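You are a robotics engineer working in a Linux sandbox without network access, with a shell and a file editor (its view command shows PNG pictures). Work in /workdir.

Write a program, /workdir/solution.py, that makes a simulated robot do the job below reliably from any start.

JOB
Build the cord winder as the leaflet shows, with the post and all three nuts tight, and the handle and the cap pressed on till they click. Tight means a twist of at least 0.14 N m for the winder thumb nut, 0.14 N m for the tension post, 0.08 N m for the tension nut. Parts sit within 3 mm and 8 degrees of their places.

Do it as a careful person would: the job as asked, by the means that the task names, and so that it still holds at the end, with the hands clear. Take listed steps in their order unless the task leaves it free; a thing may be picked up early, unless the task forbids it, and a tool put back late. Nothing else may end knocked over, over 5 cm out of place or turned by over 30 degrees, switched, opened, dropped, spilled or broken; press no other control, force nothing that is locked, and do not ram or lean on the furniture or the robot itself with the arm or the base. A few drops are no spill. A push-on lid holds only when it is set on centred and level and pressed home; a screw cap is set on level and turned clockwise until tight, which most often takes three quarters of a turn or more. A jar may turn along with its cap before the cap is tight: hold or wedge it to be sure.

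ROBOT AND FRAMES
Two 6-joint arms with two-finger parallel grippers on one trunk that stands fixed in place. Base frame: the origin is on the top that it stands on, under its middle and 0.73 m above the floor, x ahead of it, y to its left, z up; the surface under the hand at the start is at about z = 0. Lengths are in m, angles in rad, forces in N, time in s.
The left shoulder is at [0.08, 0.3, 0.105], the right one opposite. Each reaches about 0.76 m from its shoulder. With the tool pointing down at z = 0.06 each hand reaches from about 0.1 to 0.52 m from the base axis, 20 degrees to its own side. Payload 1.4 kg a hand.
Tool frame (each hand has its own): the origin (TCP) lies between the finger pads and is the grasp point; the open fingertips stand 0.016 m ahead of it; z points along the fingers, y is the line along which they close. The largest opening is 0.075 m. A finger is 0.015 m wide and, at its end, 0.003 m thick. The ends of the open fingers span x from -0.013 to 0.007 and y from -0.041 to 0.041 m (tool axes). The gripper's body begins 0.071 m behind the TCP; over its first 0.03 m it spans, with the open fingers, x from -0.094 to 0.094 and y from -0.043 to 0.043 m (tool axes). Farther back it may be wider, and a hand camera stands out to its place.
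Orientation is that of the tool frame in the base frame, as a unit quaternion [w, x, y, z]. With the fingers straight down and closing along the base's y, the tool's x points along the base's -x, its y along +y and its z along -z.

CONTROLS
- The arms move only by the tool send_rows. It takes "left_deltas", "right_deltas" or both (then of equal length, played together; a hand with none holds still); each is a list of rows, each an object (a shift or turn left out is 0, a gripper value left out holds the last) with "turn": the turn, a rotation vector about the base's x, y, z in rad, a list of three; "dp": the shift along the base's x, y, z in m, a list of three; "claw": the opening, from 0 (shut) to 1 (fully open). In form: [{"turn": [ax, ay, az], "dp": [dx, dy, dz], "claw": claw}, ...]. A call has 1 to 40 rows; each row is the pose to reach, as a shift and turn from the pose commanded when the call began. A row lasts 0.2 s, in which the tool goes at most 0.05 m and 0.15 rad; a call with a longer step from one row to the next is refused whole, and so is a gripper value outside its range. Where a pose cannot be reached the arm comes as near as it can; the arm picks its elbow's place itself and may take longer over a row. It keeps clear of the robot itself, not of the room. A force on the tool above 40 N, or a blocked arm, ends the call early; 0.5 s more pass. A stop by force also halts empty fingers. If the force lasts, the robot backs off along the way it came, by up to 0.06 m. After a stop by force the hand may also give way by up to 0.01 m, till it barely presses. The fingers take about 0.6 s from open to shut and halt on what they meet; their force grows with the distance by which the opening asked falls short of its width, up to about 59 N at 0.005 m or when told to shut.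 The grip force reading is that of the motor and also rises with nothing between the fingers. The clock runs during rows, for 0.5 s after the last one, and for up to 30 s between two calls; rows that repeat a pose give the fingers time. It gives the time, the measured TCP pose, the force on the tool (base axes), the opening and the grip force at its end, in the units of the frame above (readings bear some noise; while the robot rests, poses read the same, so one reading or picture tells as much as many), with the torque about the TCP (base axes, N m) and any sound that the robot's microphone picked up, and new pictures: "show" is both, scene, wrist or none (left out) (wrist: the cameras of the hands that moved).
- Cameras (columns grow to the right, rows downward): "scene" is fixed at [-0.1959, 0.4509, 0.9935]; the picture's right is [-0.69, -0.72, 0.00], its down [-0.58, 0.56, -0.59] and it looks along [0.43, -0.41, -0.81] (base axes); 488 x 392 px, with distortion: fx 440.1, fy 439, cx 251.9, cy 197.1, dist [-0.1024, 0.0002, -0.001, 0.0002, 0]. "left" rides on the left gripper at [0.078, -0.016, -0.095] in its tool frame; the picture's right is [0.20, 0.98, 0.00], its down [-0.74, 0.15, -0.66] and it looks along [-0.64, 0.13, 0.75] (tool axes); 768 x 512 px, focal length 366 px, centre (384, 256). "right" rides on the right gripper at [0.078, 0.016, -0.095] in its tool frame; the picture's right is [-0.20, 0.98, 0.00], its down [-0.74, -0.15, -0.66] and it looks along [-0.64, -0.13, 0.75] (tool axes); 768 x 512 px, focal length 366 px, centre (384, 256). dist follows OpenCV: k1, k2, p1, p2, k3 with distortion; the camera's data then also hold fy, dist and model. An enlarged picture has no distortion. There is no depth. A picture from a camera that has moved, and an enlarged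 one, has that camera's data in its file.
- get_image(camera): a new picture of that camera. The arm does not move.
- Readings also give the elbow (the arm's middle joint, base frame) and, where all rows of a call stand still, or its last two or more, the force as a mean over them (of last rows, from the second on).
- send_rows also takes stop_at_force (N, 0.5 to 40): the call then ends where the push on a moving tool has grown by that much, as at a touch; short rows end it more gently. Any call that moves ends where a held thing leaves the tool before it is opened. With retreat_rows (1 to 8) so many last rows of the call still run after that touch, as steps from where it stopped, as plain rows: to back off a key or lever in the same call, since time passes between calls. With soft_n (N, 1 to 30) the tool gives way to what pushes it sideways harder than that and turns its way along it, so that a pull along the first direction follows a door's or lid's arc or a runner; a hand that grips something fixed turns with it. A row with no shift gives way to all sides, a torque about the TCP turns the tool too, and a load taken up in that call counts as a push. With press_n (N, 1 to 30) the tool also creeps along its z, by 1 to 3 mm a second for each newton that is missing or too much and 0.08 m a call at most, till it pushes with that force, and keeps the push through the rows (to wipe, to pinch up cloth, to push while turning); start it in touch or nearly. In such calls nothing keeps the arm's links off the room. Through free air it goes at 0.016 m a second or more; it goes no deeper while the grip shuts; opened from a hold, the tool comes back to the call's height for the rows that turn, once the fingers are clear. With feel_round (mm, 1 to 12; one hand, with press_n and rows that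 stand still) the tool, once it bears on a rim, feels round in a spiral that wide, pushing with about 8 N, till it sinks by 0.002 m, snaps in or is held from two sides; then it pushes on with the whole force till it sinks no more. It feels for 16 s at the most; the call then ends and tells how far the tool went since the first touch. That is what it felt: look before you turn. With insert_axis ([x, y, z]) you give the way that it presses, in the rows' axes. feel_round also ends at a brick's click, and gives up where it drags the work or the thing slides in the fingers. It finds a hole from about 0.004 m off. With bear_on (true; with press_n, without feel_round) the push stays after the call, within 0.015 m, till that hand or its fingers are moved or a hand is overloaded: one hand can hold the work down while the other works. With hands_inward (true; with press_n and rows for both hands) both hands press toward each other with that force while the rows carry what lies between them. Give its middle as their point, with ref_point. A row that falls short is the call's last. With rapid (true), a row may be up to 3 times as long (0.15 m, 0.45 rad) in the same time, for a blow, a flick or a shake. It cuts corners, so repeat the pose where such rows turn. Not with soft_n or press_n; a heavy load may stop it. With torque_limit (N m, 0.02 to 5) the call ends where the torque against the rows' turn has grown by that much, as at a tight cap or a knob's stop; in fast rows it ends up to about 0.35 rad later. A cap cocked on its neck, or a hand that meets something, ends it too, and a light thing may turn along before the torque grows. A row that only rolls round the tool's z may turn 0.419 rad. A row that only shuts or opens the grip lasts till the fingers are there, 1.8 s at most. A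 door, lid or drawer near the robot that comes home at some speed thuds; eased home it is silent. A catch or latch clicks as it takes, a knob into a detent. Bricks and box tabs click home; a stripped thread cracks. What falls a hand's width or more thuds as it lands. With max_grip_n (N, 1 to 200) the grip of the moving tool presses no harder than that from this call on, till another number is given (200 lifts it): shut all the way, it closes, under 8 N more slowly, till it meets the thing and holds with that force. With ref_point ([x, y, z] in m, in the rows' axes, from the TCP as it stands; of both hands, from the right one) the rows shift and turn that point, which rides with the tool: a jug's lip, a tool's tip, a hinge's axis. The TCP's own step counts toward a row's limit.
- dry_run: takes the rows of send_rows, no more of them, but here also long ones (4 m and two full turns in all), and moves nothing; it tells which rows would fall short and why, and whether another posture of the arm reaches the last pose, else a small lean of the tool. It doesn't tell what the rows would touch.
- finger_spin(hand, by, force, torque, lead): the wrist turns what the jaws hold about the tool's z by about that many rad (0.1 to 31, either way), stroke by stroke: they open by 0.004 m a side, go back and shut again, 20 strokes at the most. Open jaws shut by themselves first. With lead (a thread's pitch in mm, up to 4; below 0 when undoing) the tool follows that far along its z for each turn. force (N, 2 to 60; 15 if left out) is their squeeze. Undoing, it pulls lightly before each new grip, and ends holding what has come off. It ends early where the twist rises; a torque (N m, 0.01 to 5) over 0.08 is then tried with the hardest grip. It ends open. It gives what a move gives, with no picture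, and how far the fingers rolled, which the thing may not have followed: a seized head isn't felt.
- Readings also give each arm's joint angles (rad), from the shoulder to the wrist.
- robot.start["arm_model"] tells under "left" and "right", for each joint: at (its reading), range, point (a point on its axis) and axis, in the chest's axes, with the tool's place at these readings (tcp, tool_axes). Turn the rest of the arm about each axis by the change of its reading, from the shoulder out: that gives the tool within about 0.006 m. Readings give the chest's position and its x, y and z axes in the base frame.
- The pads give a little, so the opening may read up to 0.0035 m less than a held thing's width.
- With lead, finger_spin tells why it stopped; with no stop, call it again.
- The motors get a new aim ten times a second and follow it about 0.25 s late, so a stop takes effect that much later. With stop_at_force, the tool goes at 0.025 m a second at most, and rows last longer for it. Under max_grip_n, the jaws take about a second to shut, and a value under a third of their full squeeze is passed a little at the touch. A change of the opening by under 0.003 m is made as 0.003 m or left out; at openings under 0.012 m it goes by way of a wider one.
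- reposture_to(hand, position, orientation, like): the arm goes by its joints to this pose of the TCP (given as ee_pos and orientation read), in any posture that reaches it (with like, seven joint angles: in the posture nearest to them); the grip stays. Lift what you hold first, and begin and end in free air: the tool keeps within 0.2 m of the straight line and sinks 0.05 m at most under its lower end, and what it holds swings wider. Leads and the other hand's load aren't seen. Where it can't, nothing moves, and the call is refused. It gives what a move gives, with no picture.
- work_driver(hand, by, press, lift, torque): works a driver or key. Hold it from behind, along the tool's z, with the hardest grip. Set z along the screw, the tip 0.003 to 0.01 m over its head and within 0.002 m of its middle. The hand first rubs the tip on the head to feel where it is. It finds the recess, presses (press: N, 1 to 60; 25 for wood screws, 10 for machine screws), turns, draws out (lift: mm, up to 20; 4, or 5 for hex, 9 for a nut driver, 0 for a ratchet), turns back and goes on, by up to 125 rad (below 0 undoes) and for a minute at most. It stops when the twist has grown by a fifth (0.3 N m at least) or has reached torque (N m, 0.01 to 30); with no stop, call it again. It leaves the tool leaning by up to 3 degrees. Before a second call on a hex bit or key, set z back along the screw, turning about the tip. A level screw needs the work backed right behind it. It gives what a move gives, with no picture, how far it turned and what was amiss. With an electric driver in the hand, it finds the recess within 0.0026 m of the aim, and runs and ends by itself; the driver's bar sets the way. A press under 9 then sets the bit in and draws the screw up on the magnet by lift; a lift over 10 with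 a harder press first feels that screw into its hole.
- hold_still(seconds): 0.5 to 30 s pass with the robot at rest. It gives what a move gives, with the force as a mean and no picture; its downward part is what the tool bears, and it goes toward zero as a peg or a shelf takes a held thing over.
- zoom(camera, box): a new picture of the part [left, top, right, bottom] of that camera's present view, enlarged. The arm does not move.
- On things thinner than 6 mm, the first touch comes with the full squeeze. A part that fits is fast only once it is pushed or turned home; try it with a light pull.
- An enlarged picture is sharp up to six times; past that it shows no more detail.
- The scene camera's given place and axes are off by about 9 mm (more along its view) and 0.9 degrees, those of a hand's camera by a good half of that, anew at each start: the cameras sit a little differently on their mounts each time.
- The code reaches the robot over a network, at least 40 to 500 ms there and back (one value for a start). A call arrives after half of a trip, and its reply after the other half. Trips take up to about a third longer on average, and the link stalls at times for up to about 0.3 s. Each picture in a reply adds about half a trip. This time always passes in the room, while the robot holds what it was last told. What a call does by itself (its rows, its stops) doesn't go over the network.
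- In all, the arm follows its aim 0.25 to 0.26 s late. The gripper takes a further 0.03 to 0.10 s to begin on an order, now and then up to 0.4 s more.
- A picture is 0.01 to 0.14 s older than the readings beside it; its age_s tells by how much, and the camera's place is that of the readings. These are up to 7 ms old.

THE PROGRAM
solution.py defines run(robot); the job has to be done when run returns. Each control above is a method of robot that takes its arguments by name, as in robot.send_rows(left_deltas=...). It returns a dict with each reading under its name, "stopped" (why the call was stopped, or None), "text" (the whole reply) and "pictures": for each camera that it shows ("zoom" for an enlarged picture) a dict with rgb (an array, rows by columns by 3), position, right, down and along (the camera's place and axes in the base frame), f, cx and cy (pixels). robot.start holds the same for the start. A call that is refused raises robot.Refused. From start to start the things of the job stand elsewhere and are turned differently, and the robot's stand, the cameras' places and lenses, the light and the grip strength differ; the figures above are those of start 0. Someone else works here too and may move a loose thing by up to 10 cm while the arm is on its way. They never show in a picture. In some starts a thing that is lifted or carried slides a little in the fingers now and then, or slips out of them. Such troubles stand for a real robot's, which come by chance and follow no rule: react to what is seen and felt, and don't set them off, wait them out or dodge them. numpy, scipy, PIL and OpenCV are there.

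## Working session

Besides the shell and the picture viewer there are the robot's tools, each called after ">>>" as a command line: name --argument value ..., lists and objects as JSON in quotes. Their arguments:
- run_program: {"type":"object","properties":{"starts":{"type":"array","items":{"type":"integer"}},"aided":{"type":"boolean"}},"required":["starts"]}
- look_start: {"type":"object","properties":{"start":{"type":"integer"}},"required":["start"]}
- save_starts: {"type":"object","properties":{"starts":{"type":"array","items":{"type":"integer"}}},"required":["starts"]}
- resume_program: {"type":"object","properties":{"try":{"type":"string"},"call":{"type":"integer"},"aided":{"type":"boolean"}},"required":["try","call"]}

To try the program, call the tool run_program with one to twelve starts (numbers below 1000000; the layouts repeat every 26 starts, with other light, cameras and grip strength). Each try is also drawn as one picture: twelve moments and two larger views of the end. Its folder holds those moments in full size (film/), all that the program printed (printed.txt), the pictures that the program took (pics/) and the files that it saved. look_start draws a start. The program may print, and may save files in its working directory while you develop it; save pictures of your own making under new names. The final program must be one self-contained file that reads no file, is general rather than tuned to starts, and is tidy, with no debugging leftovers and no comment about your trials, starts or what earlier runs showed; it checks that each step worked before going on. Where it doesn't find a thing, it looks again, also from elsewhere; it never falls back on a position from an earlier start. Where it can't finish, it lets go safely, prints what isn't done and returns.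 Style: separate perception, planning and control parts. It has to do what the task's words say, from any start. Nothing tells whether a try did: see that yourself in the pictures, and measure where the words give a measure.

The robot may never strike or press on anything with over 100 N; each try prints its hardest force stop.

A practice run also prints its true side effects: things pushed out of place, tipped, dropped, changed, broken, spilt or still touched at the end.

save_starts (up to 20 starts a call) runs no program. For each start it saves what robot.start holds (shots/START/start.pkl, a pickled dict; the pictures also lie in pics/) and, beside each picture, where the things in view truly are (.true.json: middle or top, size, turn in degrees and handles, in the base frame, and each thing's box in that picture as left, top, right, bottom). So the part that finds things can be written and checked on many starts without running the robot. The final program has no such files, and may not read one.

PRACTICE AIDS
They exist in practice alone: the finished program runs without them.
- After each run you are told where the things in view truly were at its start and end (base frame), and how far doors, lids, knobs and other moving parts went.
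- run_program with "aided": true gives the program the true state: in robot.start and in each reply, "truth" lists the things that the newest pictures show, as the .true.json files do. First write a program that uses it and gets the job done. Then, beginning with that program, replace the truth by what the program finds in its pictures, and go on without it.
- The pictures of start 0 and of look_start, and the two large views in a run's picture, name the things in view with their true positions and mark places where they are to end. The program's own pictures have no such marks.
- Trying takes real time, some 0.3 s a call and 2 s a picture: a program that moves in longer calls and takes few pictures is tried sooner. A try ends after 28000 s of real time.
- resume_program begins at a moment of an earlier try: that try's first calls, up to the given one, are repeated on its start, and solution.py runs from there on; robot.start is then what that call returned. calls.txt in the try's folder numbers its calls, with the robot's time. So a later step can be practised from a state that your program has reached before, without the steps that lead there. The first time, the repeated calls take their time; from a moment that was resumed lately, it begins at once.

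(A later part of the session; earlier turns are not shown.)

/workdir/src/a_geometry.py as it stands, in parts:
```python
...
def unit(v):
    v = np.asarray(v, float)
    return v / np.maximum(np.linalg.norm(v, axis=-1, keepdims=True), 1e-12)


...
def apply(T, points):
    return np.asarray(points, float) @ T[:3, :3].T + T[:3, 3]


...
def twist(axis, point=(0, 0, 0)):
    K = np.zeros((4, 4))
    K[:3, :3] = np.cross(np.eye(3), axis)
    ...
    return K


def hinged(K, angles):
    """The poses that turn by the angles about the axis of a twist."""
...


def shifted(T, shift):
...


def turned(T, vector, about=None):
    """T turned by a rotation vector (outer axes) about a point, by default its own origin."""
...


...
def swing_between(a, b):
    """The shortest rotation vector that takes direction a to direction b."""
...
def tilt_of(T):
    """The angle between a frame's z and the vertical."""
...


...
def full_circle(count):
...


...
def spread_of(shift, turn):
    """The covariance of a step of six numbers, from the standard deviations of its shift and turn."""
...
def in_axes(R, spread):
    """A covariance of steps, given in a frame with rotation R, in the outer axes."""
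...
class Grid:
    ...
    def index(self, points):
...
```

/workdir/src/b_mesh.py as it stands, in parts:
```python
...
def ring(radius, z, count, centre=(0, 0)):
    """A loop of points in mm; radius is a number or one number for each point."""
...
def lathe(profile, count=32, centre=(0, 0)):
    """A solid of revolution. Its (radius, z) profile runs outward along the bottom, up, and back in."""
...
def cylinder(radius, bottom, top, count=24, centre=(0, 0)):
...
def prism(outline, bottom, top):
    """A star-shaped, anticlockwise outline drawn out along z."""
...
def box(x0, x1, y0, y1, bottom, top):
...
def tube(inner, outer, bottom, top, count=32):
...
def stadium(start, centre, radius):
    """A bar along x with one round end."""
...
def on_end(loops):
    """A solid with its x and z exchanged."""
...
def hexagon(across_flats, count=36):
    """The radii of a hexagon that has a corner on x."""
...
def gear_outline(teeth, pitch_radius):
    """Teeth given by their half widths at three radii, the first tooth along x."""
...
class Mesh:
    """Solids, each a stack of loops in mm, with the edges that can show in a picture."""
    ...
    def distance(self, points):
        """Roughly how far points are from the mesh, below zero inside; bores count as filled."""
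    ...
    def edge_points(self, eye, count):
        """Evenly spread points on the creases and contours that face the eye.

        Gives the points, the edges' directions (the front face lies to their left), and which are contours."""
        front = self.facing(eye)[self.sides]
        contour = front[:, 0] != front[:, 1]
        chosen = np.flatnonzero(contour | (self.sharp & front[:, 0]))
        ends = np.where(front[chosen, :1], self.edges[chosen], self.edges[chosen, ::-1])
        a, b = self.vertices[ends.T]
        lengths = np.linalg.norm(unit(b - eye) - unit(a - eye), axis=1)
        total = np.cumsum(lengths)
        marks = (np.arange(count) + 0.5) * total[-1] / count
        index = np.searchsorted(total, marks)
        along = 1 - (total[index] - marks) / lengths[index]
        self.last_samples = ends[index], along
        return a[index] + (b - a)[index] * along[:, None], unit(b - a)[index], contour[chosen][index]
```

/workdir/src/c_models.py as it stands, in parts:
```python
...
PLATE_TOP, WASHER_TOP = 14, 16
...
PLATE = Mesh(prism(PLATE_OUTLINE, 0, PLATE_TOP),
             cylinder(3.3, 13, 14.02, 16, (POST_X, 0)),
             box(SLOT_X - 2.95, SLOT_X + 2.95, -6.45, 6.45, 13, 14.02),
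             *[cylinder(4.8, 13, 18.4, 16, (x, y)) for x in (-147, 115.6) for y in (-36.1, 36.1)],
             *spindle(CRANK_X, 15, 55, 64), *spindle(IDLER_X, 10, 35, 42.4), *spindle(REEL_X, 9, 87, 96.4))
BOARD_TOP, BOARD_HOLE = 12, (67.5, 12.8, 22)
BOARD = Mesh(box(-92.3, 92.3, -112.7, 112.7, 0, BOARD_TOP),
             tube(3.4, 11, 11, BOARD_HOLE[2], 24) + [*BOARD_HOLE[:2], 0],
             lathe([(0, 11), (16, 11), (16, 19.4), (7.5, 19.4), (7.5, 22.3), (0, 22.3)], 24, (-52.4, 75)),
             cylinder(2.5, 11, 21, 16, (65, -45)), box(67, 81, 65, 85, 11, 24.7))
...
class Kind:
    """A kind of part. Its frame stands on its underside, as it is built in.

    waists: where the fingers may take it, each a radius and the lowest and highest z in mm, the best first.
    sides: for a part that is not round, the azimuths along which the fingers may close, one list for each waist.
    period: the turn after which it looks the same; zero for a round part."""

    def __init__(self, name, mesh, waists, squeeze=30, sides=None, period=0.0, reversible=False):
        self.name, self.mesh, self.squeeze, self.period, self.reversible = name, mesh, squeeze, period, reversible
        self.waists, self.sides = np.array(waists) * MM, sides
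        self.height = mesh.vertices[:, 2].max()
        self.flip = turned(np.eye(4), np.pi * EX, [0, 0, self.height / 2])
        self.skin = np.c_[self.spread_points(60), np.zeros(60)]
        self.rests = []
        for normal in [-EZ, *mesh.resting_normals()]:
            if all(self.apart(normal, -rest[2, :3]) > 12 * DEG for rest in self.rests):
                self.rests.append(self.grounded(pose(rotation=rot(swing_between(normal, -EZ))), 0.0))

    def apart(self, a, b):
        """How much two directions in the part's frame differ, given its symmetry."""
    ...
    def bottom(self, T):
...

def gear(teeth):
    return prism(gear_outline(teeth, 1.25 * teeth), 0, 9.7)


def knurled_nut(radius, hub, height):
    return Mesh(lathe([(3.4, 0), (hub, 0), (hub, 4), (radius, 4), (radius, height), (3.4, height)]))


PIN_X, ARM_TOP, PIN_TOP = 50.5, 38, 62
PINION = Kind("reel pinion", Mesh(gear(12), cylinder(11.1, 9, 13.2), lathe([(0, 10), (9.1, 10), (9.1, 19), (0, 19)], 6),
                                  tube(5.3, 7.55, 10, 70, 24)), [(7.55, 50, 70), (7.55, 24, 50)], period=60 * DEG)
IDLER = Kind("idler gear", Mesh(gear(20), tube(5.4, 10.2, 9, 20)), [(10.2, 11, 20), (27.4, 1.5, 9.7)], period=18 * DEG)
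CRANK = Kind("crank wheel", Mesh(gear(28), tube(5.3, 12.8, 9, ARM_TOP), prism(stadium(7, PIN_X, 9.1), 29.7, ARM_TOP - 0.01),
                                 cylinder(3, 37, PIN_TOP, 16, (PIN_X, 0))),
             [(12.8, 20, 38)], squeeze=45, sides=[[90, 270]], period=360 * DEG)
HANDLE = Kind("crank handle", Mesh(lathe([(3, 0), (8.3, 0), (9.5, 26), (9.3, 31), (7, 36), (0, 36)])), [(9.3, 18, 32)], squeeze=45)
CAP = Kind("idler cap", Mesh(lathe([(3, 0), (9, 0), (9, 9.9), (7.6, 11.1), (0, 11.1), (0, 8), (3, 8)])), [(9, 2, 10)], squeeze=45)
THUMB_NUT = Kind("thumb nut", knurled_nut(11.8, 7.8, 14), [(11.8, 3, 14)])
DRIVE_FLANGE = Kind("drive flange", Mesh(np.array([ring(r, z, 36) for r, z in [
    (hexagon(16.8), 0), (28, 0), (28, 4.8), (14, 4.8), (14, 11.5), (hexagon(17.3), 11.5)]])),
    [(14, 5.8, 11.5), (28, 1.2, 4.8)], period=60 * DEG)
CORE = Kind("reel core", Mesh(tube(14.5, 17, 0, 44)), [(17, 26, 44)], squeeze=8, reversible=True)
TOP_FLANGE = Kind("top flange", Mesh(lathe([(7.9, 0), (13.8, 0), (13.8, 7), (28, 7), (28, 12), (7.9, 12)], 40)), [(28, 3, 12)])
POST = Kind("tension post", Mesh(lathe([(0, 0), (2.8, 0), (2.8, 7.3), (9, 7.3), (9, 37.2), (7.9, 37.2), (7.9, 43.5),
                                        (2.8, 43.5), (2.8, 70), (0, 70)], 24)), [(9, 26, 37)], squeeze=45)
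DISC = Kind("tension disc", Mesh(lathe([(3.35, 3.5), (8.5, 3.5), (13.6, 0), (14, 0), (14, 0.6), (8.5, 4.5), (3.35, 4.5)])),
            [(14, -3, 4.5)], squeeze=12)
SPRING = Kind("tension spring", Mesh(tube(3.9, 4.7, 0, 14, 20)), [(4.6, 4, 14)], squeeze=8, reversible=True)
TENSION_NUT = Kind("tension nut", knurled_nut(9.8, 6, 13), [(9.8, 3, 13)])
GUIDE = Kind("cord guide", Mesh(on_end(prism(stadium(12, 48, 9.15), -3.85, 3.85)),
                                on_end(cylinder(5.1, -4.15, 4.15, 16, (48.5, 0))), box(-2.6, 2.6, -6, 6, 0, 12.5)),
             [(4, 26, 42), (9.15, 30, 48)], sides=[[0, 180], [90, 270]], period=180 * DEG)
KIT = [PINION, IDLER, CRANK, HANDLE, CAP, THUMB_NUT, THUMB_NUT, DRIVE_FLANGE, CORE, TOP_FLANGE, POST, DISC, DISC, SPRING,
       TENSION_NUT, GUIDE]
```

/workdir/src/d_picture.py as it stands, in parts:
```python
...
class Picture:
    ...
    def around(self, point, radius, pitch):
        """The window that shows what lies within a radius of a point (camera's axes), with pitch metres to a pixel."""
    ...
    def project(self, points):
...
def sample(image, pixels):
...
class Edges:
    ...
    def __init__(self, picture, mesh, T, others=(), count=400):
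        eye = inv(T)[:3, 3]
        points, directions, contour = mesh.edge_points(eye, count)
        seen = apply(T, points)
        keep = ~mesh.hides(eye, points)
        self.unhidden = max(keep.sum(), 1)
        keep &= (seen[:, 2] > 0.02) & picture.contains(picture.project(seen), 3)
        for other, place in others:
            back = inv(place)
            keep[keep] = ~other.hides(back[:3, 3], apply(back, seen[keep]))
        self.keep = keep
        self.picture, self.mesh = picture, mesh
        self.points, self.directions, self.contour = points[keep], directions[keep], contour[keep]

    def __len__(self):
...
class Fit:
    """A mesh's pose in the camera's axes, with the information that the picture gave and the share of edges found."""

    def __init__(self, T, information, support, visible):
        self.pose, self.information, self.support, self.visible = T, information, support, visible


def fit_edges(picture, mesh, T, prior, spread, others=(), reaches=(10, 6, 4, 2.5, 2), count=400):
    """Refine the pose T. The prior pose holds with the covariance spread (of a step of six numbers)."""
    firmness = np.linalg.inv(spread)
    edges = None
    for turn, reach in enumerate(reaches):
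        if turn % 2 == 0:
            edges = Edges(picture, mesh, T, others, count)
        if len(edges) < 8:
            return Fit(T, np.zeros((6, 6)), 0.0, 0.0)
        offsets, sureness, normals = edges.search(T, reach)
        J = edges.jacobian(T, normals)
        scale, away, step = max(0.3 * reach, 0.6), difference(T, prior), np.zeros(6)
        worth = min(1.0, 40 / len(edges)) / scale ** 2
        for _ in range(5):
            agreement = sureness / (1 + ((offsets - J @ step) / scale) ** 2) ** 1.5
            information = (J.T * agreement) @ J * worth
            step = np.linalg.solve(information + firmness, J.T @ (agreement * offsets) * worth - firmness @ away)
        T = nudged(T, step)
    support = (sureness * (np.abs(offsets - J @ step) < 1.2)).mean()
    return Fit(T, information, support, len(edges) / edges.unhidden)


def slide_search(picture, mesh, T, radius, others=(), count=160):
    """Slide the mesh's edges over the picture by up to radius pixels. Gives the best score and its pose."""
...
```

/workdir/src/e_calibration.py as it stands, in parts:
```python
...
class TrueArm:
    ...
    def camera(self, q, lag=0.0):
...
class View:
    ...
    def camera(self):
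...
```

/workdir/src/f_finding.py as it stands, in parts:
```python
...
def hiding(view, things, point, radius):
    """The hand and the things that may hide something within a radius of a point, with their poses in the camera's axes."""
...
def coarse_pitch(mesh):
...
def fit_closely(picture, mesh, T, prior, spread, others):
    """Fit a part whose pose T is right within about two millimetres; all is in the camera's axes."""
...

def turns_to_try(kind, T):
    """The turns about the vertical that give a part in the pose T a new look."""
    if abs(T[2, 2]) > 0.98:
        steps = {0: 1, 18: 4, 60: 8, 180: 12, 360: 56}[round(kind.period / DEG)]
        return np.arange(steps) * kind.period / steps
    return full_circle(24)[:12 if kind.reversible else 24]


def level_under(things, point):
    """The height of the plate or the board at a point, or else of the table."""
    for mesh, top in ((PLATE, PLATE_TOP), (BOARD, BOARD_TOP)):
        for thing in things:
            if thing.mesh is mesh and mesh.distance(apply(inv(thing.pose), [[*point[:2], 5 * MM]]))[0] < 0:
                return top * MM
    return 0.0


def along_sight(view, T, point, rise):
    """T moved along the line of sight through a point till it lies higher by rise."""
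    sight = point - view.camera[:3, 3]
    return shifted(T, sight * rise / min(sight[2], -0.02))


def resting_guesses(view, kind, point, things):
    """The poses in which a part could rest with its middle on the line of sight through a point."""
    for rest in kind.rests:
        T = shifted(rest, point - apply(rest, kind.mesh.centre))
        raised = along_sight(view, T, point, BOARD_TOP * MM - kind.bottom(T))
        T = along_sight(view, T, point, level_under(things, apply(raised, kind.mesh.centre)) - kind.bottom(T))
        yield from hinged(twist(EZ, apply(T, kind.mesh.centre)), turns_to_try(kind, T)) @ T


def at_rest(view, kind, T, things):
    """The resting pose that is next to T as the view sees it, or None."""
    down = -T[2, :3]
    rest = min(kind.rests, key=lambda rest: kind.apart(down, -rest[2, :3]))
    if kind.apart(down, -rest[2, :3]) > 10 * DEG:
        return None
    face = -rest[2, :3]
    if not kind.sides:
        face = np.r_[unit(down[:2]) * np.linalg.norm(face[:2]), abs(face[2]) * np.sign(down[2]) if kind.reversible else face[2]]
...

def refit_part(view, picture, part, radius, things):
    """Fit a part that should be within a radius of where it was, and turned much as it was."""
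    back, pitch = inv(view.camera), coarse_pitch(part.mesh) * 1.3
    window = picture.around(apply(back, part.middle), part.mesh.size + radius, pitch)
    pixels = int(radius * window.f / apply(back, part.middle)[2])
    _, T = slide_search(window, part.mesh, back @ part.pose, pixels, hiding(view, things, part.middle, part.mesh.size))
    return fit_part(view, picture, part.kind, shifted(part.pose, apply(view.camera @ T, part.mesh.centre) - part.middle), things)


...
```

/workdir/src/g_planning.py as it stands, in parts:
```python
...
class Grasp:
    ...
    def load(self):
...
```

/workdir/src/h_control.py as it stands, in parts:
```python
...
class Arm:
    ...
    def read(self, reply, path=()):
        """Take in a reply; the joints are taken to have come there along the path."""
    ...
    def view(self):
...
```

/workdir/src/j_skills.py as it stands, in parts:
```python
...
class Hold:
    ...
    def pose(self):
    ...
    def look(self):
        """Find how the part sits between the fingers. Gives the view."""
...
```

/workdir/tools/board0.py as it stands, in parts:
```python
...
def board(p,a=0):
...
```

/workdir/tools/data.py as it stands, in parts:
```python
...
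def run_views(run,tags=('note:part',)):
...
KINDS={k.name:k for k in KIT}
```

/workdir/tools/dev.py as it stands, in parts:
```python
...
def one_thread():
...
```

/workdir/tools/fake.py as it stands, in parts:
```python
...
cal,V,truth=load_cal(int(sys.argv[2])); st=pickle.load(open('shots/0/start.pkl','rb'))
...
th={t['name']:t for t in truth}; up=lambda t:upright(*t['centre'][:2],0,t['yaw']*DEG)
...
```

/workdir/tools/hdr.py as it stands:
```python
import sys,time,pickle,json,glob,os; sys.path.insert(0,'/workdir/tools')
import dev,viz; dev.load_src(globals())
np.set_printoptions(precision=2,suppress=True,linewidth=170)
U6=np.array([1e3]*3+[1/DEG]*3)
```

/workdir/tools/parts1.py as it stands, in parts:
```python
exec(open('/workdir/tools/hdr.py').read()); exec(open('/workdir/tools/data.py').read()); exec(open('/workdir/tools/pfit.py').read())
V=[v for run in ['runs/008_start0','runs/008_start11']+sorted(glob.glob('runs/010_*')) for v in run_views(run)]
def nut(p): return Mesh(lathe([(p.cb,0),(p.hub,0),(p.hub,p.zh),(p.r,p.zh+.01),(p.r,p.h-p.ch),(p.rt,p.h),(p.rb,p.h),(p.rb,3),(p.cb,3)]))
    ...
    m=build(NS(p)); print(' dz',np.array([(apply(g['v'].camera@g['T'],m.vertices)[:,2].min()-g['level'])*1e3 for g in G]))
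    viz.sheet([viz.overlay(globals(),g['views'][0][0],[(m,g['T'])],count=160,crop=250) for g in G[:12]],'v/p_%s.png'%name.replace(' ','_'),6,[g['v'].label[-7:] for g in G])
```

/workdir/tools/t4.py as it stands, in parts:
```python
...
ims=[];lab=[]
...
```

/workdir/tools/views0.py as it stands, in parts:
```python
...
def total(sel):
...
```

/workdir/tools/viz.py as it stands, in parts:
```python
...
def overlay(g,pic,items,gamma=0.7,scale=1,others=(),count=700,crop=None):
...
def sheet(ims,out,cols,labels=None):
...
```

View /workdir/v/m.png

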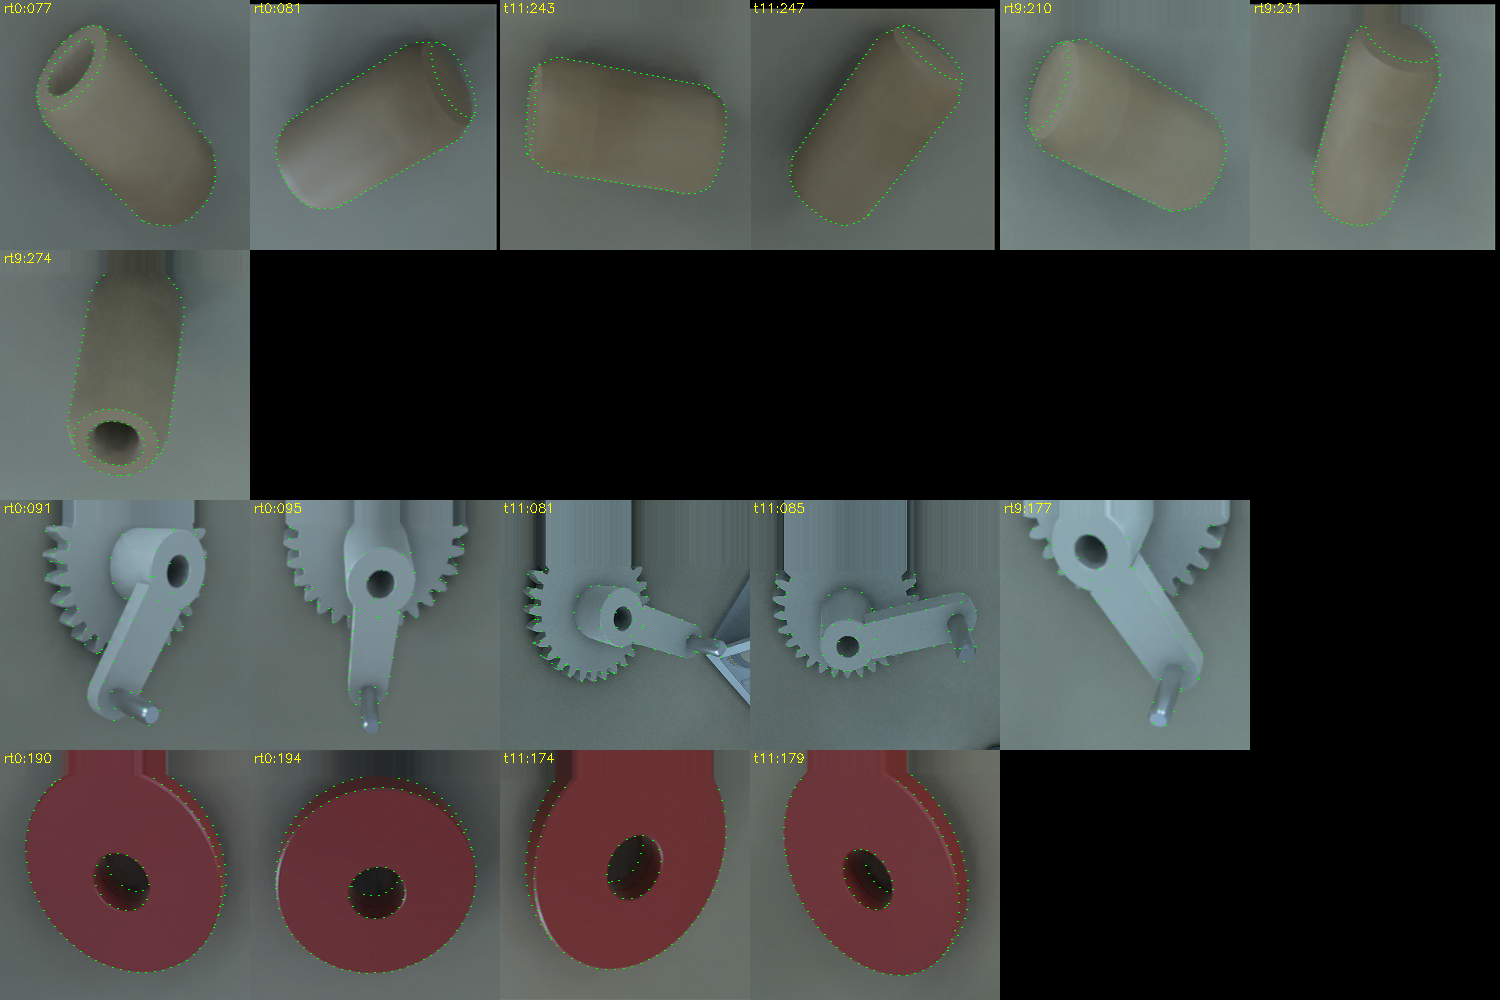

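```bash
cd /workdir && python3 - <<'E'
import pickle
T=pickle.load(open('v/truth.pkl','rb'))
for s in sorted(T) if isinstance(T,dict) else range(len(T)):
    print(s,[(th['name'][-11:],th['tilt'],int(th['foot_top_z'][0]*1000) if 'foot_top_z' in th else None) for th in T[s] if (th.get('tilt',0) not in(0,) and not(th['name'] in('crank handle','tension post') and th['tilt']==90) and th['name']!='tension disc') or (th['centre'][2]-th['size'][2]/2>.004 and th['name'] not in('tension disc','cord guide'))])
E
cat tools/fake.py
```

```text
0 [('rank handle', 89, 0), ('r thumb nut', 0, 12)]
1 [('rive flange', 14, -2), ('rank handle', 89, 0)]
2 [('sion spring', 0, 14), ('rank handle', 89, 0)]
3 [('rank handle', 89, 0), ('sion spring', 0, 12)]
4 [('rive flange', 3, 13), ('rank handle', 89, 0)]
5 [('top flange', 30, -11), ('r thumb nut', 0, 12), ('rank handle', 89, 0), ('r thumb nut', 0, 12), ('sion spring', 90, -2)]
6 [('rive flange', 0, 14), ('rank handle', 89, 0), ('sion spring', 0, 12)]
7 [('r thumb nut', 180, 0), ('rank handle', 89, 0)]
8 [('rive flange', 23, 0), ('reel core', 0, 14), ('rank handle', 89, 0), ('r thumb nut', 45, -7)]
9 [('reel core', 90, 0), ('rank handle', 89, 0), ('tension nut', 0, 14)]
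10 [('rank handle', 89, 0)]
11 [('r thumb nut', 180, 0), ('rank handle', 89, 0)]
# offline check of the code path with a kinematic stand-in for the robot
exec(open('/workdir/tools/hdr.py').read()); exec(open('tools/surv.py').read())
cal,V,truth=load_cal(int(sys.argv[2])); st=pickle.load(open('shots/0/start.pkl','rb'))
class Fake:
    Refused=ValueError
    def __init__(s): s.start=st; s.k={sd:Kinematics(sd,st) for sd in('left','right')}; s.T={sd:k.forward(k.from_reply(st)) for sd,k in s.k.items()}; s.rows=0; s.gap=dict(left=.075,right=.075); s.calls=0
    def rep(s):
        r=dict(stopped=None,text=''); s.calls+=1
        for sd,k in s.k.items():
            q=k.inverse(s.T[sd]); assert k.margin(q)>0,q; a=np.zeros(7); a[k.REAL_JOINTS]=q*k.signs+k.ZERO; x,y,z,w=Rotation.from_matrix(s.T[sd][:3,:3]).as_quat()
            r.update({sd+'_joint angles':a,sd+'_orientation':[w,x,y,z],sd+'_ee_pos':s.T[sd][:3,3],sd+'_finger_gap':s.gap[sd],sd+'_contact_force':[0,0,0]})
        return r
    def reposture_to(s,hand,position,orientation): w,x,y,z=orientation; s.T[hand]=pose(position,Rotation.from_quat([x,y,z,w]).as_matrix()); return s.rep()
    def send_rows(s,**kw):
        for sd in s.k:
            rows=kw.get(sd+'_deltas')
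            if rows:
                assert len(rows)<=40; T0=s.T[sd]; s.rows+=len(rows); s.gap[sd]=(rows[0]['claw'] or s.gap[sd]/.075*.6)*.075 if 'claw' in rows[0] else s.gap[sd]
                for r in rows:
                    T=nudged(T0,np.r_[r['dp'],r['turn']]); d=difference(T,s.T[sd]); assert np.linalg.norm(d[:3])<.05 and np.linalg.norm(d[3:])<.15,d; s.T[sd]=T
        return s.rep()
    def get_image(s,camera): return dict(pictures={camera:st['pictures'][camera]})
    def zoom(s,camera,box): return dict(pictures={'zoom':st['pictures'][camera]})
    def note(s,tag,**kw):
        if tag in('trouble','noview','end'): print(tag,kw)
exec(open('exp/common.py').read()); exec(open(sys.argv[1]).read())
F=Fake(); dev.Recorder=lambda r:r; os.getcwd=lambda:'start'+sys.argv[2]
fit_mount=lambda v:(v[0].arm.mount,.7)
def sight_plate(c,v):
    if c.plate is None: c.plate=cal.plate; c.state[:3]=cal.state[:3]
    return True
th={t['name']:t for t in truth}; up=lambda t:upright(*t['centre'][:2],0,t['yaw']*DEG)
find_leaflet=lambda v:up(th['cord winder leaflet']); find_board=lambda v:up(th['winder parts board'])
dev.one_thread()
def fake_fit(v,T): return Fit(inv(v.camera)@T,np.eye(6),.8,1)
def search_part(v,pic,kind,point,r,things):
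    p=min((t for t in RIG.room.things if t.kind is kind),key=lambda t:np.linalg.norm(t.middle-point)); return fake_fit(v,p.pose)
refit_part=lambda v,pic,part,r,th:fake_fit(v,part.pose)
fit_load=lambda v,pic,k,h:Fit(inv(v.arm.mount)@inv(h),np.eye(6),.8,1)
fit_in_view=lambda v,m,T,*a,**k:fake_fit(v,T)
Hold.is_held=lambda s:True
_st=startup
def startup(r):
    global RIG; o=_st(r); RIG=o[0]; return o
Fake.finger_spin=lambda s,**k:s.rep()
import cProfile,pstats; pr=cProfile.Profile(); pr.enable(); run(F); pr.disable(); print(F.calls,F.rows); pstats.Stats(pr).sort_stats('cumtime').print_stats(int(sys.argv[3]))
```

```bash
cd /workdir && python3 - <<'E'
import re
s=open('src/c_models.py').read()
a=s.index('def gear(teeth):'); b=s.index('KIT = [')
s=s[:a]+'''def gear(teeth):
    return prism(gear_outline(teeth, 1.25 * teeth - 0.18), 0, 9.4)


def knurled_nut(radius, hub, height):
    return Mesh(lathe([(3.9, 0), (hub, 0), (hub, 4.1), (radius, 4.1), (radius, height), (3.4, height)]))


PIN_X, ARM_TOP = 50, 37.5
PINION = Kind("reel pinion", Mesh(gear(12), cylinder(11.15, 9, 13), lathe([(0, 10), (8.8, 10), (8.8, 18.8), (0, 18.8)], 6),
                                  tube(5.3, 7.55, 10, 69.4, 24)), [(7.55, 50, 70), (7.55, 24, 50)], period=60 * DEG)
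IDLER = Kind("idler gear", Mesh(gear(20), tube(5.3, 10.03, 9, 19.4)), [(10, 11, 20), (27.2, 1.5, 9.4)], period=18 * DEG)
CRANK = Kind("crank wheel", Mesh(gear(28), tube(5.3, 12.9, 9, ARM_TOP), prism(stadium(7, PIN_X, 9), 29.4, ARM_TOP - 0.01),
                                 lathe([(0, 37), (3.95, 37), (3.95, 59.5), (3, 61.8), (0, 61.8)], 16, (PIN_X, 0))),
             [(12.9, 20, 38)], squeeze=45, sides=[[90, 270]], period=360 * DEG)
HANDLE = Kind("crank handle", Mesh(lathe([(5, 0), (7.9, 0), (9.4, 3), (9.4, 33.3), (7.3, 35.7), (0, 35.7), (0, 25), (4.2, 25)])),
              [(9.4, 16, 33)], squeeze=45)
CAP = Kind("idler cap", Mesh(lathe([(3.6, 0), (8.95, 0), (8.95, 9.9), (7.55, 11.1), (0, 11.1), (0, 8), (3.2, 8)])),
           [(9, 2, 10)], squeeze=45)
THUMB_NUT = Kind("thumb nut", knurled_nut(11.6, 7.45, 14), [(11.8, 3, 14)])
DRIVE_FLANGE = Kind("drive flange", Mesh(np.array([ring(r, z, 36) for r, z in [
    (hexagon(17.6), 0), (28.05, 0), (28.05, 5.1), (14.15, 5.1), (14.15, 11.4), (hexagon(17.2), 11.4)]])),
    [(14.1, 6, 11.5), (28, 1.2, 5)], period=60 * DEG)
CORE = Kind("reel core", Mesh(tube(14.5, 17, 0, 43.4)), [(17, 26, 44)], squeeze=8, reversible=True)
TOP_FLANGE = Kind("top flange", Mesh(lathe([(7.95, 0), (14, 0), (14, 6.8), (28.1, 6.8), (28.1, 11.7), (7.95, 11.7)], 40)), [(28, 3, 12)])
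POST = Kind("tension post", Mesh(lathe([(0, 0), (2.75, 0), (2.75, 8.1), (8.95, 8.1), (8.95, 36.7), (7.6, 36.7), (7.6, 43.8),
                                        (2.55, 43.8), (2.55, 70), (0, 70)], 24)), [(9, 22, 37)], squeeze=45)
DISC = Kind("tension disc", Mesh(lathe([(3.35, 3.7), (8.9, 3.7), (13.95, 0), (14, 0), (14, 0.9), (9, 4.7), (3.35, 4.7)]), crease=25 * DEG),
            [(14, -4, 4.5)], squeeze=12)
SPRING = Kind("tension spring", Mesh(tube(4.0, 4.7, 0, 13.4, 20)), [(4.6, 4, 14)], squeeze=8, reversible=True)
TENSION_NUT = Kind("tension nut", knurled_nut(9.65, 6, 13), [(9.8, 3, 13)])
GUIDE = Kind("cord guide", Mesh(on_end(prism(stadium(12, 48.2, 9.05), -3.88, 3.88)),
                                on_end(cylinder(4.95, -4.15, 4.15, 16, (48.9, 0))), box(-2.6, 2.6, -6, 6, 0, 12.5)),
             [(4, 26, 42), (9.05, 30, 48)], sides=[[0, 180], [90, 270]], period=180 * DEG)
'''+s[b:]
s+='''
# Where the board's holders keep parts, in the board's frame.
HOLDERS = [(DISC, pose(np.array([-53, -41, 17.2]) * MM)), (DISC, pose(np.array([12, -41, 21]) * MM) @ DISC.flip),
           (GUIDE, pose(np.array([74, 75, 12.5]) * MM)), (POST, pose(np.array([*BOARD_HOLE[:2], BOARD_HOLE[2] - 8.1]) * MM))]
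'''
open('src/c_models.py','w').write(s)

s=open('src/b_mesh.py').read()
s=s.replace("""        Gives the points, the edges' directions (the front face lies to their left), and which are contours.\"\"\"""","""        Gives the points, the edges' directions (the front face lies to their left), and the angle between points.\"\"\"""")
s=s.replace("unit(b - a)[index], contour[chosen][index]","unit(b - a)[index], total[-1] / count")
open('src/b_mesh.py','w').write(s)

s=open('src/d_picture.py').read()
s=s.replace("points, directions, contour = mesh.edge_points","points, directions, spacing = mesh.edge_points")
s=s.replace("""        self.points, self.directions, self.contour = points[keep], directions[keep], contour[keep]
""","""        self.points, self.directions, self.length = points[keep], directions[keep], spacing * keep.sum()
""")
s=s.replace('''    """A mesh's pose in the camera's axes, with the information that the picture gave and the share of edges found."""

    def __init__(self, T, information, support, visible):
        self.pose, self.information, self.support, self.visible = T, information, support, visible
''','''    """A mesh's pose in the camera's axes, with the information that the picture gave.

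    support: the share of its edges that were found; visible: the share of them that is in view.
    evidence: the length of the edges found, less that of the edges missed, by which rival fits are compared."""

    def __init__(self, T, information, support, visible, length):
        self.pose, self.information, self.support, self.visible = T, information, support, visible
        self.evidence = (support - 0.33) * length
''')
s=s.replace("return Fit(T, np.zeros((6, 6)), 0.0, 0.0)","return Fit(T, np.zeros((6, 6)), 0.0, 0.0, 0.0)").replace("len(edges) / edges.unhidden)","len(edges) / edges.unhidden, edges.length)")
open('src/d_picture.py','w').write(s)

s=open('src/f_finding.py').read()
a=s.index('def turns_to_try'); b=s.index('def refit_part')
s=s[:a]+'''def turns_to_try(kind, T):
    """The turns about the vertical that give a part in the pose T a new look."""
    if abs(T[2, 2]) > 0.98:
        steps = {0: 1, 18: 4, 60: 8, 180: 16, 360: 56}[round(kind.period / DEG)]
        return np.arange(steps) * kind.period / steps
    steps = 2 * int(np.clip(kind.height / MM / 1.8, 8, 40))
    return full_circle(steps)[:steps // 2 if kind.reversible else steps]


def level_under(things, point):
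    """The height of the plate or the board at a point, or else of the table."""
    for mesh, top in ((PLATE, PLATE_TOP), (BOARD, BOARD_TOP)):
        for thing in things:
            if thing.mesh is mesh and mesh.distance(apply(inv(thing.pose), [[*point[:2], 5 * MM]]))[0] < 0:
                return top * MM
    return 0.0


def holders_near(things, kind, point, radius):
    """The poses in which the board's holders near a point keep a part of a kind."""
    poses = [thing.pose @ T for thing in things if thing.mesh is BOARD for held, T in HOLDERS if held is kind]
    return [T for T in poses if np.linalg.norm((T[:3, 3] - point)[:2]) < radius]


def along_sight(view, T, point, rise):
    """T moved along the line of sight through a point till it lies higher by rise."""
    sight = point - view.camera[:3, 3]
    return shifted(T, sight * rise / min(sight[2], -0.02))


def resting_guesses(view, kind, point, things):
    """For each way to rest, the poses that a part could have with its middle on the line of sight through a point."""
    for rest in kind.rests:
        T = shifted(rest, point - apply(rest, kind.mesh.centre))
        raised = along_sight(view, T, point, BOARD_TOP * MM - kind.bottom(T))
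        T = along_sight(view, T, point, level_under(things, apply(raised, kind.mesh.centre)) - kind.bottom(T))
        yield hinged(twist(EZ, apply(T, kind.mesh.centre)), turns_to_try(kind, T)) @ T
    for T in holders_near(things, kind, point, 20 * MM):
        yield [T]


def leaning_guesses(view, kind, point, things):
    """The same for a part that is propped up by something else."""
    for tilt in np.array([16, 32, 48, 70, 110, 132, 148, 164][:4 if kind.reversible else 8]) * DEG:
        T = pose(rotation=rot(tilt * EX))
        T = shifted(T, point - apply(T, kind.mesh.centre))
        T = along_sight(view, T, point, level_under(things, point) - kind.bottom(T))
        yield hinged(twist(EZ, apply(T, kind.mesh.centre)), full_circle(int(8 + 16 * np.sin(tilt)))) @ T


def at_rest(view, kind, T, things):
    """The resting pose that is next to T as the view sees it, or None."""
    down, middle = -T[2, :3], apply(T, kind.mesh.centre)
    holders = [H for H in holders_near(things, kind, middle, 7 * MM) if H[:3, 2] @ T[:3, 2] > 0.9]
    rest = holders[0] if holders else min(kind.rests, key=lambda rest: kind.apart(down, -rest[2, :3]))
    if kind.apart(down, -rest[2, :3]) > 10 * DEG:
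        return None
    face = -rest[2, :3]
    if not kind.sides:
        face = np.r_[unit(down[:2]) * np.linalg.norm(face[:2]), abs(face[2]) * np.sign(down[2]) if kind.reversible else face[2]]
    T = turned(T, swing_between(T[:3, :3] @ face, -EZ), middle)
    raised = along_sight(view, T, middle, BOARD_TOP * MM - kind.bottom(T))
    levels = [kind.bottom(rest)] if holders else [level_under(things, p) for p in (apply(raised, kind.mesh.centre), middle)]
    level = min(levels, key=lambda level: abs(level - kind.bottom(T)))
    return along_sight(view, T, middle, level - kind.bottom(T))


def fit_part(view, picture, kind, T, things):
    """Fit a part near a pose in the world, resting on level ground unless the picture says otherwise."""
    back, R = inv(view.camera), view.camera[:3, :3].T
    others = hiding(view, things, apply(T, kind.mesh.centre), kind.mesh.size)
    fit = fit_closely(picture, kind.mesh, back @ T, back @ T, spread_of(8 * MM, 12 * DEG), others)
    fit.evidence -= 0.15 * abs(fit.evidence)
    found = view.camera @ fit.pose
    rest, sunken = at_rest(view, kind, found, things), kind.bottom(found) < -2 * MM
    if rest is None and not sunken:
        return fit
    leeway = 12 * DEG if rest is None else 0.6 * DEG
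    rest = along_sight(view, found, apply(found, kind.mesh.centre), -kind.bottom(found)) if rest is None else rest
    spread = in_axes(R, spread_of([5 * MM, 5 * MM, 0.5 * MM], [leeway, leeway, 10 * DEG]))
    level = fit_closely(picture, kind.mesh, back @ rest, back @ rest, spread, others)
    level.evidence -= abs(level.evidence) * np.clip((abs(kind.bottom(view.camera @ level.pose) - kind.bottom(rest)) - 2 * MM) / (6 * MM), 0, 1)
    return level if sunken or level.evidence > fit.evidence else fit


def search_part(view, picture, kind, point, radius, things, guesses=resting_guesses):
    """The fits of a part within a radius of a point, the best first."""
    back, mesh, pitch = inv(view.camera), kind.mesh, coarse_pitch(kind.mesh) * 1.3
    window = picture.around(apply(back, point), mesh.size + radius, pitch)
    others = hiding(view, things, point, mesh.size)
    pixels = int(radius * window.f / apply(back, point)[2])
    found = []
    for group in guesses(view, kind, point, things):
        slid = sorted((slide_search(window, mesh, back @ T, pixels, others) for T in group), key=lambda item: -item[0])
        rivals = [item for item in slid if item[1][:3, 2] @ slid[0][1][:3, 2] < 0]
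        found += slid[:1 + (len(slid) > 8)] + rivals[:1]
    found.sort(key=lambda item: -item[0])
    fits = [fit_part(view, picture, kind, view.camera @ T, things) for score, T in found[:6] if score >= 0.7 * found[0][0]]
    return sorted(fits, key=lambda fit: -fit.evidence)


'''+s[b:]
open('src/f_finding.py','w').write(s)
E
cat > tools/t7.py <<'E'
exec(open('/workdir/tools/hdr.py').read()); exec(open('/workdir/tools/data.py').read()); dev.one_thread()
V=[v for run in ['runs/008_start0','runs/008_start11']+sorted(glob.glob('runs/010_*')) for v in run_views(run)]
for name,kind in KINDS.items():
    if sys.argv[1:] and name not in sys.argv[1:]: continue
    out=[]; t0=time.time(); ims=[]
    for v in V:
        if v.kw['name']!=name: continue
        pic=v.load(); mid=apply(v.camera@v.kw['fit'],kind.mesh.centre); mid=apply(along_sight(v,pose(mid),mid,v.kw['truth']['centre'][2]-mid[2]),np.zeros(3))
        F=search_part(v,pic,kind,mid+[.004,-.004,0],.014,v.things); f=F[0]; W=v.camera@f.pose
        r=[g for g in F if g.pose[:3,2]@f.pose[:3,2]<.8]
        out.append('%d/%d z%.1f s%.2f r%.2f'%(tilt_of(W)/DEG+.5,v.kw['truth']['tilt'],kind.bottom(W)*1e3,f.support,r[0].evidence/f.evidence if r else 0))
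        ims.append(viz.overlay(globals(),pic,[(kind.mesh,f.pose)],count=160,crop=200))
    print(name,'%.2fs'%((time.time()-t0)/len(out)),' | '.join(out)); viz.sheet(ims,'v/p_%s.png'%name.replace(' ','_'),8)
E
python3 tools/t7.py
```

```text
reel pinion 0.23s 0/0 z-0.0 s0.68 r-0.20 | 0/0 z-0.0 s0.73 r-0.49 | 0/0 z-0.1 s0.66 r-0.38 | 0/0 z-0.0 s0.68 r-0.36 | 0/0 z-0.0 s0.69 r-0.35 | 0/0 z-0.1 s0.66 r-0.42 | 0/0 z-0.1 s0.69 r-0.32 | 0/0 z-0.1 s0.66 r-0.37 | 0/0 z-0.1 s0.70 r-0.22
idler gear 0.12s 0/0 z-0.0 s0.80 r-0.17 | 0/0 z-0.2 s0.78 r-0.18 | 0/0 z-0.2 s0.78 r-0.21 | 0/0 z-0.2 s0.84 r-0.18 | 0/0 z0.1 s0.77 r-0.09 | 0/0 z0.0 s0.80 r-0.04 | 0/0 z0.1 s0.77 r-0.01 | 0/0 z-0.2 s0.79 r-0.09 | 0/0 z-0.3 s0.79 r0.00
crank wheel 1.18s 0/0 z-0.5 s0.80 r0.00 | 0/0 z-0.3 s0.75 r0.00 | 0/0 z-0.1 s0.71 r0.00 | 0/0 z0.2 s0.74 r0.00 | 0/0 z-0.5 s0.79 r-0.11
crank handle 0.16s 90/89 z-0.3 s0.72 r0.68 | 91/89 z-2.0 s0.64 r0.76 | 90/89 z0.1 s0.65 r0.85 | 92/89 z-1.4 s0.65 r0.99 | 91/89 z-0.5 s0.66 r0.78 | 91/89 z-0.7 s0.64 r0.83 | 89/89 z0.1 s0.73 r0.33 | 179/89 z0.2 s0.82 r0.42
idler cap 0.11s 0/0 z-0.7 s0.89 r0.65 | 0/0 z-0.3 s0.92 r0.62 | 0/0 z0.1 s0.78 r0.85 | 0/0 z0.7 s0.78 r0.79 | 0/0 z0.1 s0.86 r0.58
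thumb nut 0.16s 0/0 z12.2 s0.76 r0.00 | 0/0 z12.0 s0.71 r0.17 | 0/0 z0.6 s0.64 r0.00 | 1/0 z0.3 s0.65 r0.13 | 180/180 z-0.1 s0.51 r0.44 | 180/180 z-0.2 s0.52 r0.34 | 0/0 z-0.4 s0.62 r0.33 | 0/0 z-0.5 s0.67 r0.36 | 0/0 z0.0 s0.73 r0.11
drive flange 0.14s 1/0 z-0.0 s0.67 r0.07 | 1/0 z0.1 s0.70 r-0.01 | 1/0 z-0.1 s0.69 r0.13 | 1/0 z0.1 s0.67 r0.16 | 4/3 z12.9 s0.55 r0.63 | 0/0 z-0.1 s0.60 r0.15 | 0/0 z-0.2 s0.69 r0.11 | 0/0 z-0.1 s0.66 r-0.00 | 0/0 z-0.1 s0.67 r0.10
reel core 0.10s 0/0 z0.3 s0.87 r0.00 | 1/0 z0.0 s0.73 r0.00 | 0/0 z-0.7 s0.83 r0.00 | 0/0 z-0.2 s0.79 r0.00
top flange 0.09s 1/0 z0.8 s0.91 r0.00 | 1/0 z0.9 s0.92 r0.00 | 1/0 z0.5 s0.92 r0.00 | 1/0 z0.6 s0.93 r0.01
tension post 0.24s 90/90 z0.2 s0.61 r0.00 | 90/90 z-0.1 s0.42 r-1.72 | 90/90 z-0.0 s0.52 r-0.24 | 90/90 z0.1 s0.66 r0.21 | 87/90 z9.6 s0.51 r-0.08
tension disc 0.13s 179/0 z21.6 s0.85 r0.00 | 179/0 z21.6 s0.80 r0.00 | 1/180 z17.4 s0.75 r0.47 | 0/180 z17.4 s0.81 r0.41 | 179/0 z21.9 s0.83 r0.00 | 179/0 z21.5 s0.85 r0.00 | 1/180 z17.5 s0.74 r0.48 | 1/180 z18.4 s0.80 r0.46
tension spring 0.09s 1/0 z-0.2 s0.70 r-0.03 | 4/0 z1.8 s0.65 r0.00 | 0/0 z-0.4 s0.53 r-0.10 | 1/0 z-0.3 s0.66 r0.16 | 1/0 z13.8 s0.57 r0.20
tension nut 0.14s 1/0 z-0.5 s0.79 r0.00 | 0/0 z-0.4 s0.72 r0.42 | 1/0 z-0.7 s0.74 r0.44 | 1/0 z-0.4 s0.83 r0.24 | 0/0 z13.6 s0.69 r0.26
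cord guide 0.57s 0/0 z12.4 s0.95 r0.08 | 0/0 z12.4 s0.95 r0.16 | 0/0 z12.6 s0.93 r0.14 | 0/0 z12.6 s0.92 r0.53
```

```bash
cd /workdir && python3 - <<'E'
import cv2,numpy as np
ims=[cv2.imread('/workdir/v/p_%s.png'%n)[:200] for n in('crank_handle','tension_post','tension_spring')]
cv2.imwrite('/workdir/v/m.png',np.vstack(ims))
E
python3 - <<'E'
exec(open('/workdir/tools/hdr.py').read())
for k in dict.fromkeys(KIT): print(k.name,[round(tilt_of(r)/DEG) for r in k.rests])
E
```

```text
reel pinion [0, 99, 180]
idler gear [0, 180, 90]
crank wheel [0, 131, 131, 153, 153, 158, 131, 131, 131, 76, 76]
crank handle [0, 90, 180]
idler cap [0, 180, 90]
thumb nut [0, 180, 45, 90]
drive flange [0, 180, 90]
reel core [0, 90]
top flange [0, 180, 90]
tension post [0, 90, 180]
tension disc [0, 180]
tension spring [0, 90]
tension nut [0, 180, 90, 48]
cord guide [0, 90, 90, 90, 90]
```

View /workdir/v/m.png

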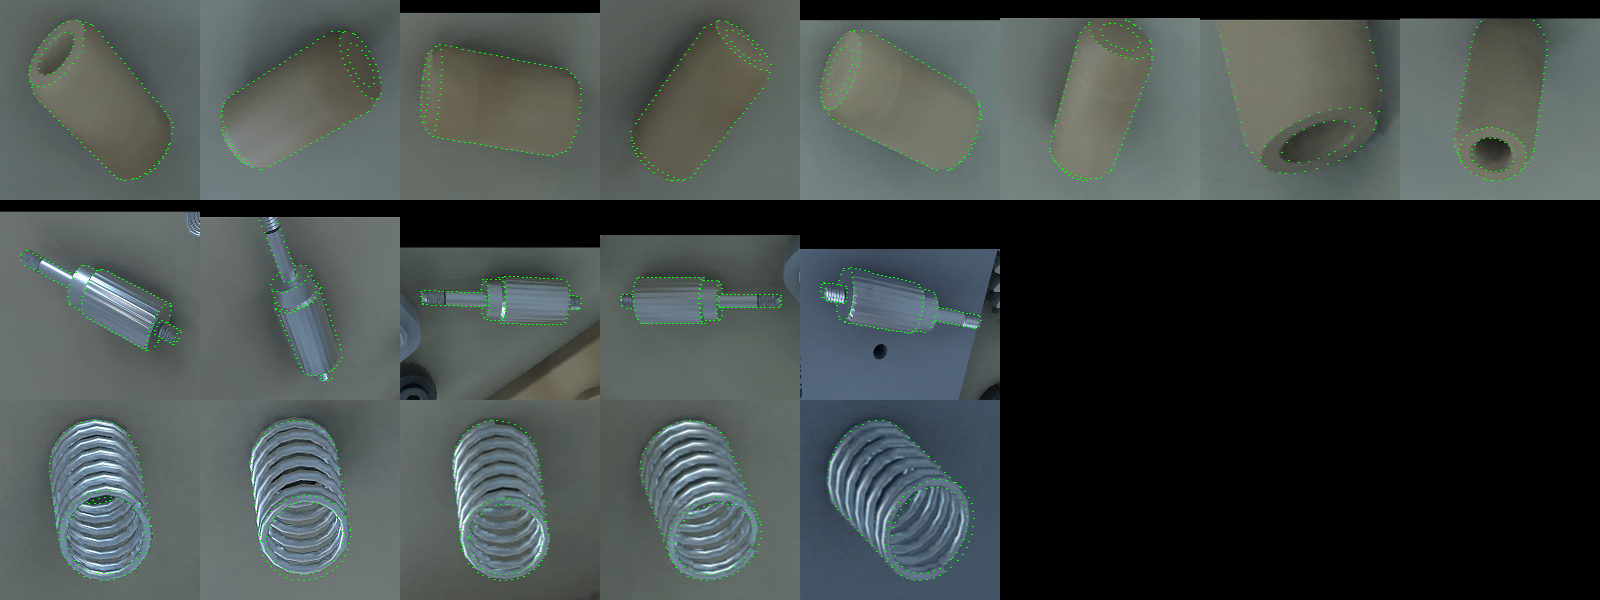

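```bash
cd /workdir && python3 - <<'E'
s=open('src/c_models.py').read()
s=s.replace('''    period: the turn after which it looks the same; zero for a round part."""

    def __init__(self, name, mesh, waists, squeeze=30, sides=None, period=0.0, reversible=False):
        self.name, self.mesh, self.squeeze, self.period, self.reversible = name, mesh, squeeze, period, reversible
        self.waists, self.sides = np.array(waists) * MM, sides''','''    period: the turn after which it looks the same; zero for a round part.
    reversible: it fits either way up. blind: its ends differ mainly by the bore in the lower one."""

    def __init__(self, name, mesh, waists, squeeze=30, sides=None, period=0.0, reversible=False, blind=False):
        self.name, self.mesh, self.squeeze, self.period, self.reversible = name, mesh, squeeze, period, reversible
        self.waists, self.sides, self.blind = np.array(waists) * MM, sides, blind''')
s=s.replace("[(9.4, 16, 33)], squeeze=45)","[(9.4, 16, 33)], squeeze=45, blind=True)").replace("[(9, 2, 10)], squeeze=45)","[(9, 2, 10)], squeeze=45, blind=True)")
s=s.replace("(28.1, 6.8), (28.1, 11.7), (7.95, 11.7)","(28.2, 6.8), (28.2, 11.7), (7.95, 11.7)")
open('src/c_models.py','w').write(s)

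s=open('src/f_finding.py').read()
s=s.replace('''def fit_part(view''','''def sunk(kind, T, things):
    """How deep a part would be in the table, the plate or the board."""
    skin = apply(T, kind.skin[:, :3])
    slabs = [(thing, top * MM) for thing in things for mesh, top in ((PLATE, PLATE_TOP), (BOARD, BOARD_TOP)) if thing.mesh is mesh]
    return max([-kind.bottom(T)] + [min(-thing.mesh.distance(apply(inv(thing.pose), skin * [1, 1, 0] + top / 2 * EZ) + 0).min(), top)
                                    for thing, top in slabs if False] + [-thing.mesh.distance(apply(inv(thing.pose), skin)).min() for thing, _ in slabs])


def fit_part(view''',1)
a=s.index('def sunk('); b=s.index('def fit_part(view')
s=s[:a]+'''def sunk(kind, T, things):
    """How deep a part would be in the table, the plate or the board."""
    skin = apply(T, kind.skin[:, :3])
    fixtures = [thing for thing in things if thing.mesh in (PLATE, BOARD)]
    return -min([kind.bottom(T)] + [thing.mesh.distance(apply(inv(thing.pose), skin)).min() for thing in fixtures])


def bore_contrast(picture, kind, T):
    """How uneven the end that faces the camera looks, and how squarely it faces it."""
    facing = -T[:3, 2] @ unit(T[:3, 3])
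    spots = np.vstack([ring(radius, (facing > 0) * kind.height / MM, 16) for radius in (1, 2.2, 3.4, 5, 6)]) * MM
    lightness = np.log(sample(cv2.GaussianBlur(picture.rgb, (0, 0), 2), picture.project(apply(T, spots))).sum(-1) + 15.0)
    plane = np.c_[spots[:, :2], np.ones(len(spots))]
    return np.std(lightness - plane @ np.linalg.lstsq(plane, lightness, rcond=None)[0]), facing


'''+s[b:]
s=s.replace("rest, sunken = at_rest(view, kind, found, things), kind.bottom(found) < -2 * MM","""rest, depth = at_rest(view, kind, found, things), sunk(kind, found, things)
    sunken = depth > 2 * MM""")
s=s.replace("apply(found, kind.mesh.centre), -kind.bottom(found)) if rest is None","apply(found, kind.mesh.centre), depth) if rest is None")
open('src/f_finding.py','w').write(s)
s=open('tools/t7.py').read()
s=s.replace("        ims.append","        if kind.blind: out[-1]+=' bore %.3f %.2f'%bore_contrast(pic,kind,f.pose)\n        ims.append")
open('tools/t7.py','w').write(s)
E
python3 tools/t7.py 'crank handle' 'idler cap' 'tension post' 'drive flange' 'tension disc'
```

```text
crank handle 0.16s 90/89 z-0.3 s0.72 r0.68 bore 0.164 -0.49 | 91/89 z-2.0 s0.64 r0.76 bore 0.015 -0.38 | 90/89 z0.1 s0.65 r0.85 bore 0.026 0.28 | 92/89 z-1.4 s0.65 r0.99 bore 0.015 -0.29 | 91/89 z-0.5 s0.66 r0.78 bore 0.015 -0.41 | 91/89 z-0.7 s0.64 r0.83 bore 0.019 -0.45 | 89/89 z0.1 s0.73 r0.33 bore 0.157 -0.39 | 179/89 z0.2 s0.82 r0.42 bore 0.414 -0.69
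idler cap 0.13s 0/0 z-0.7 s0.89 r0.65 bore 0.005 0.84 | 0/0 z-0.3 s0.92 r0.62 bore 0.005 0.83 | 0/0 z0.1 s0.78 r0.85 bore 0.012 0.81 | 0/0 z0.7 s0.78 r0.79 bore 0.012 0.85 | 0/0 z0.1 s0.86 r0.58 bore 0.005 0.81
drive flange 0.14s 1/0 z-0.0 s0.67 r0.07 | 1/0 z0.1 s0.70 r-0.01 | 1/0 z-0.1 s0.69 r0.13 | 1/0 z0.1 s0.67 r0.16 | 4/3 z12.9 s0.55 r0.10 | 0/0 z-0.1 s0.60 r0.15 | 0/0 z-0.2 s0.69 r0.11 | 0/0 z-0.1 s0.66 r-0.00 | 0/0 z-0.1 s0.67 r0.10
tension post 0.22s 90/90 z0.2 s0.61 r0.00 | 90/90 z-0.1 s0.42 r-1.72 | 90/90 z-0.0 s0.52 r-0.24 | 90/90 z0.1 s0.66 r0.21 | 90/90 z13.9 s0.43 r-0.62
tension disc 0.12s 179/0 z21.6 s0.85 r0.00 | 179/0 z21.6 s0.80 r0.00 | 1/180 z17.4 s0.75 r0.07 | 0/180 z17.4 s0.81 r0.41 | 179/0 z21.9 s0.83 r0.00 | 179/0 z21.5 s0.85 r0.00 | 1/180 z17.5 s0.74 r0.21 | 1/180 z18.4 s0.80 r0.46
```

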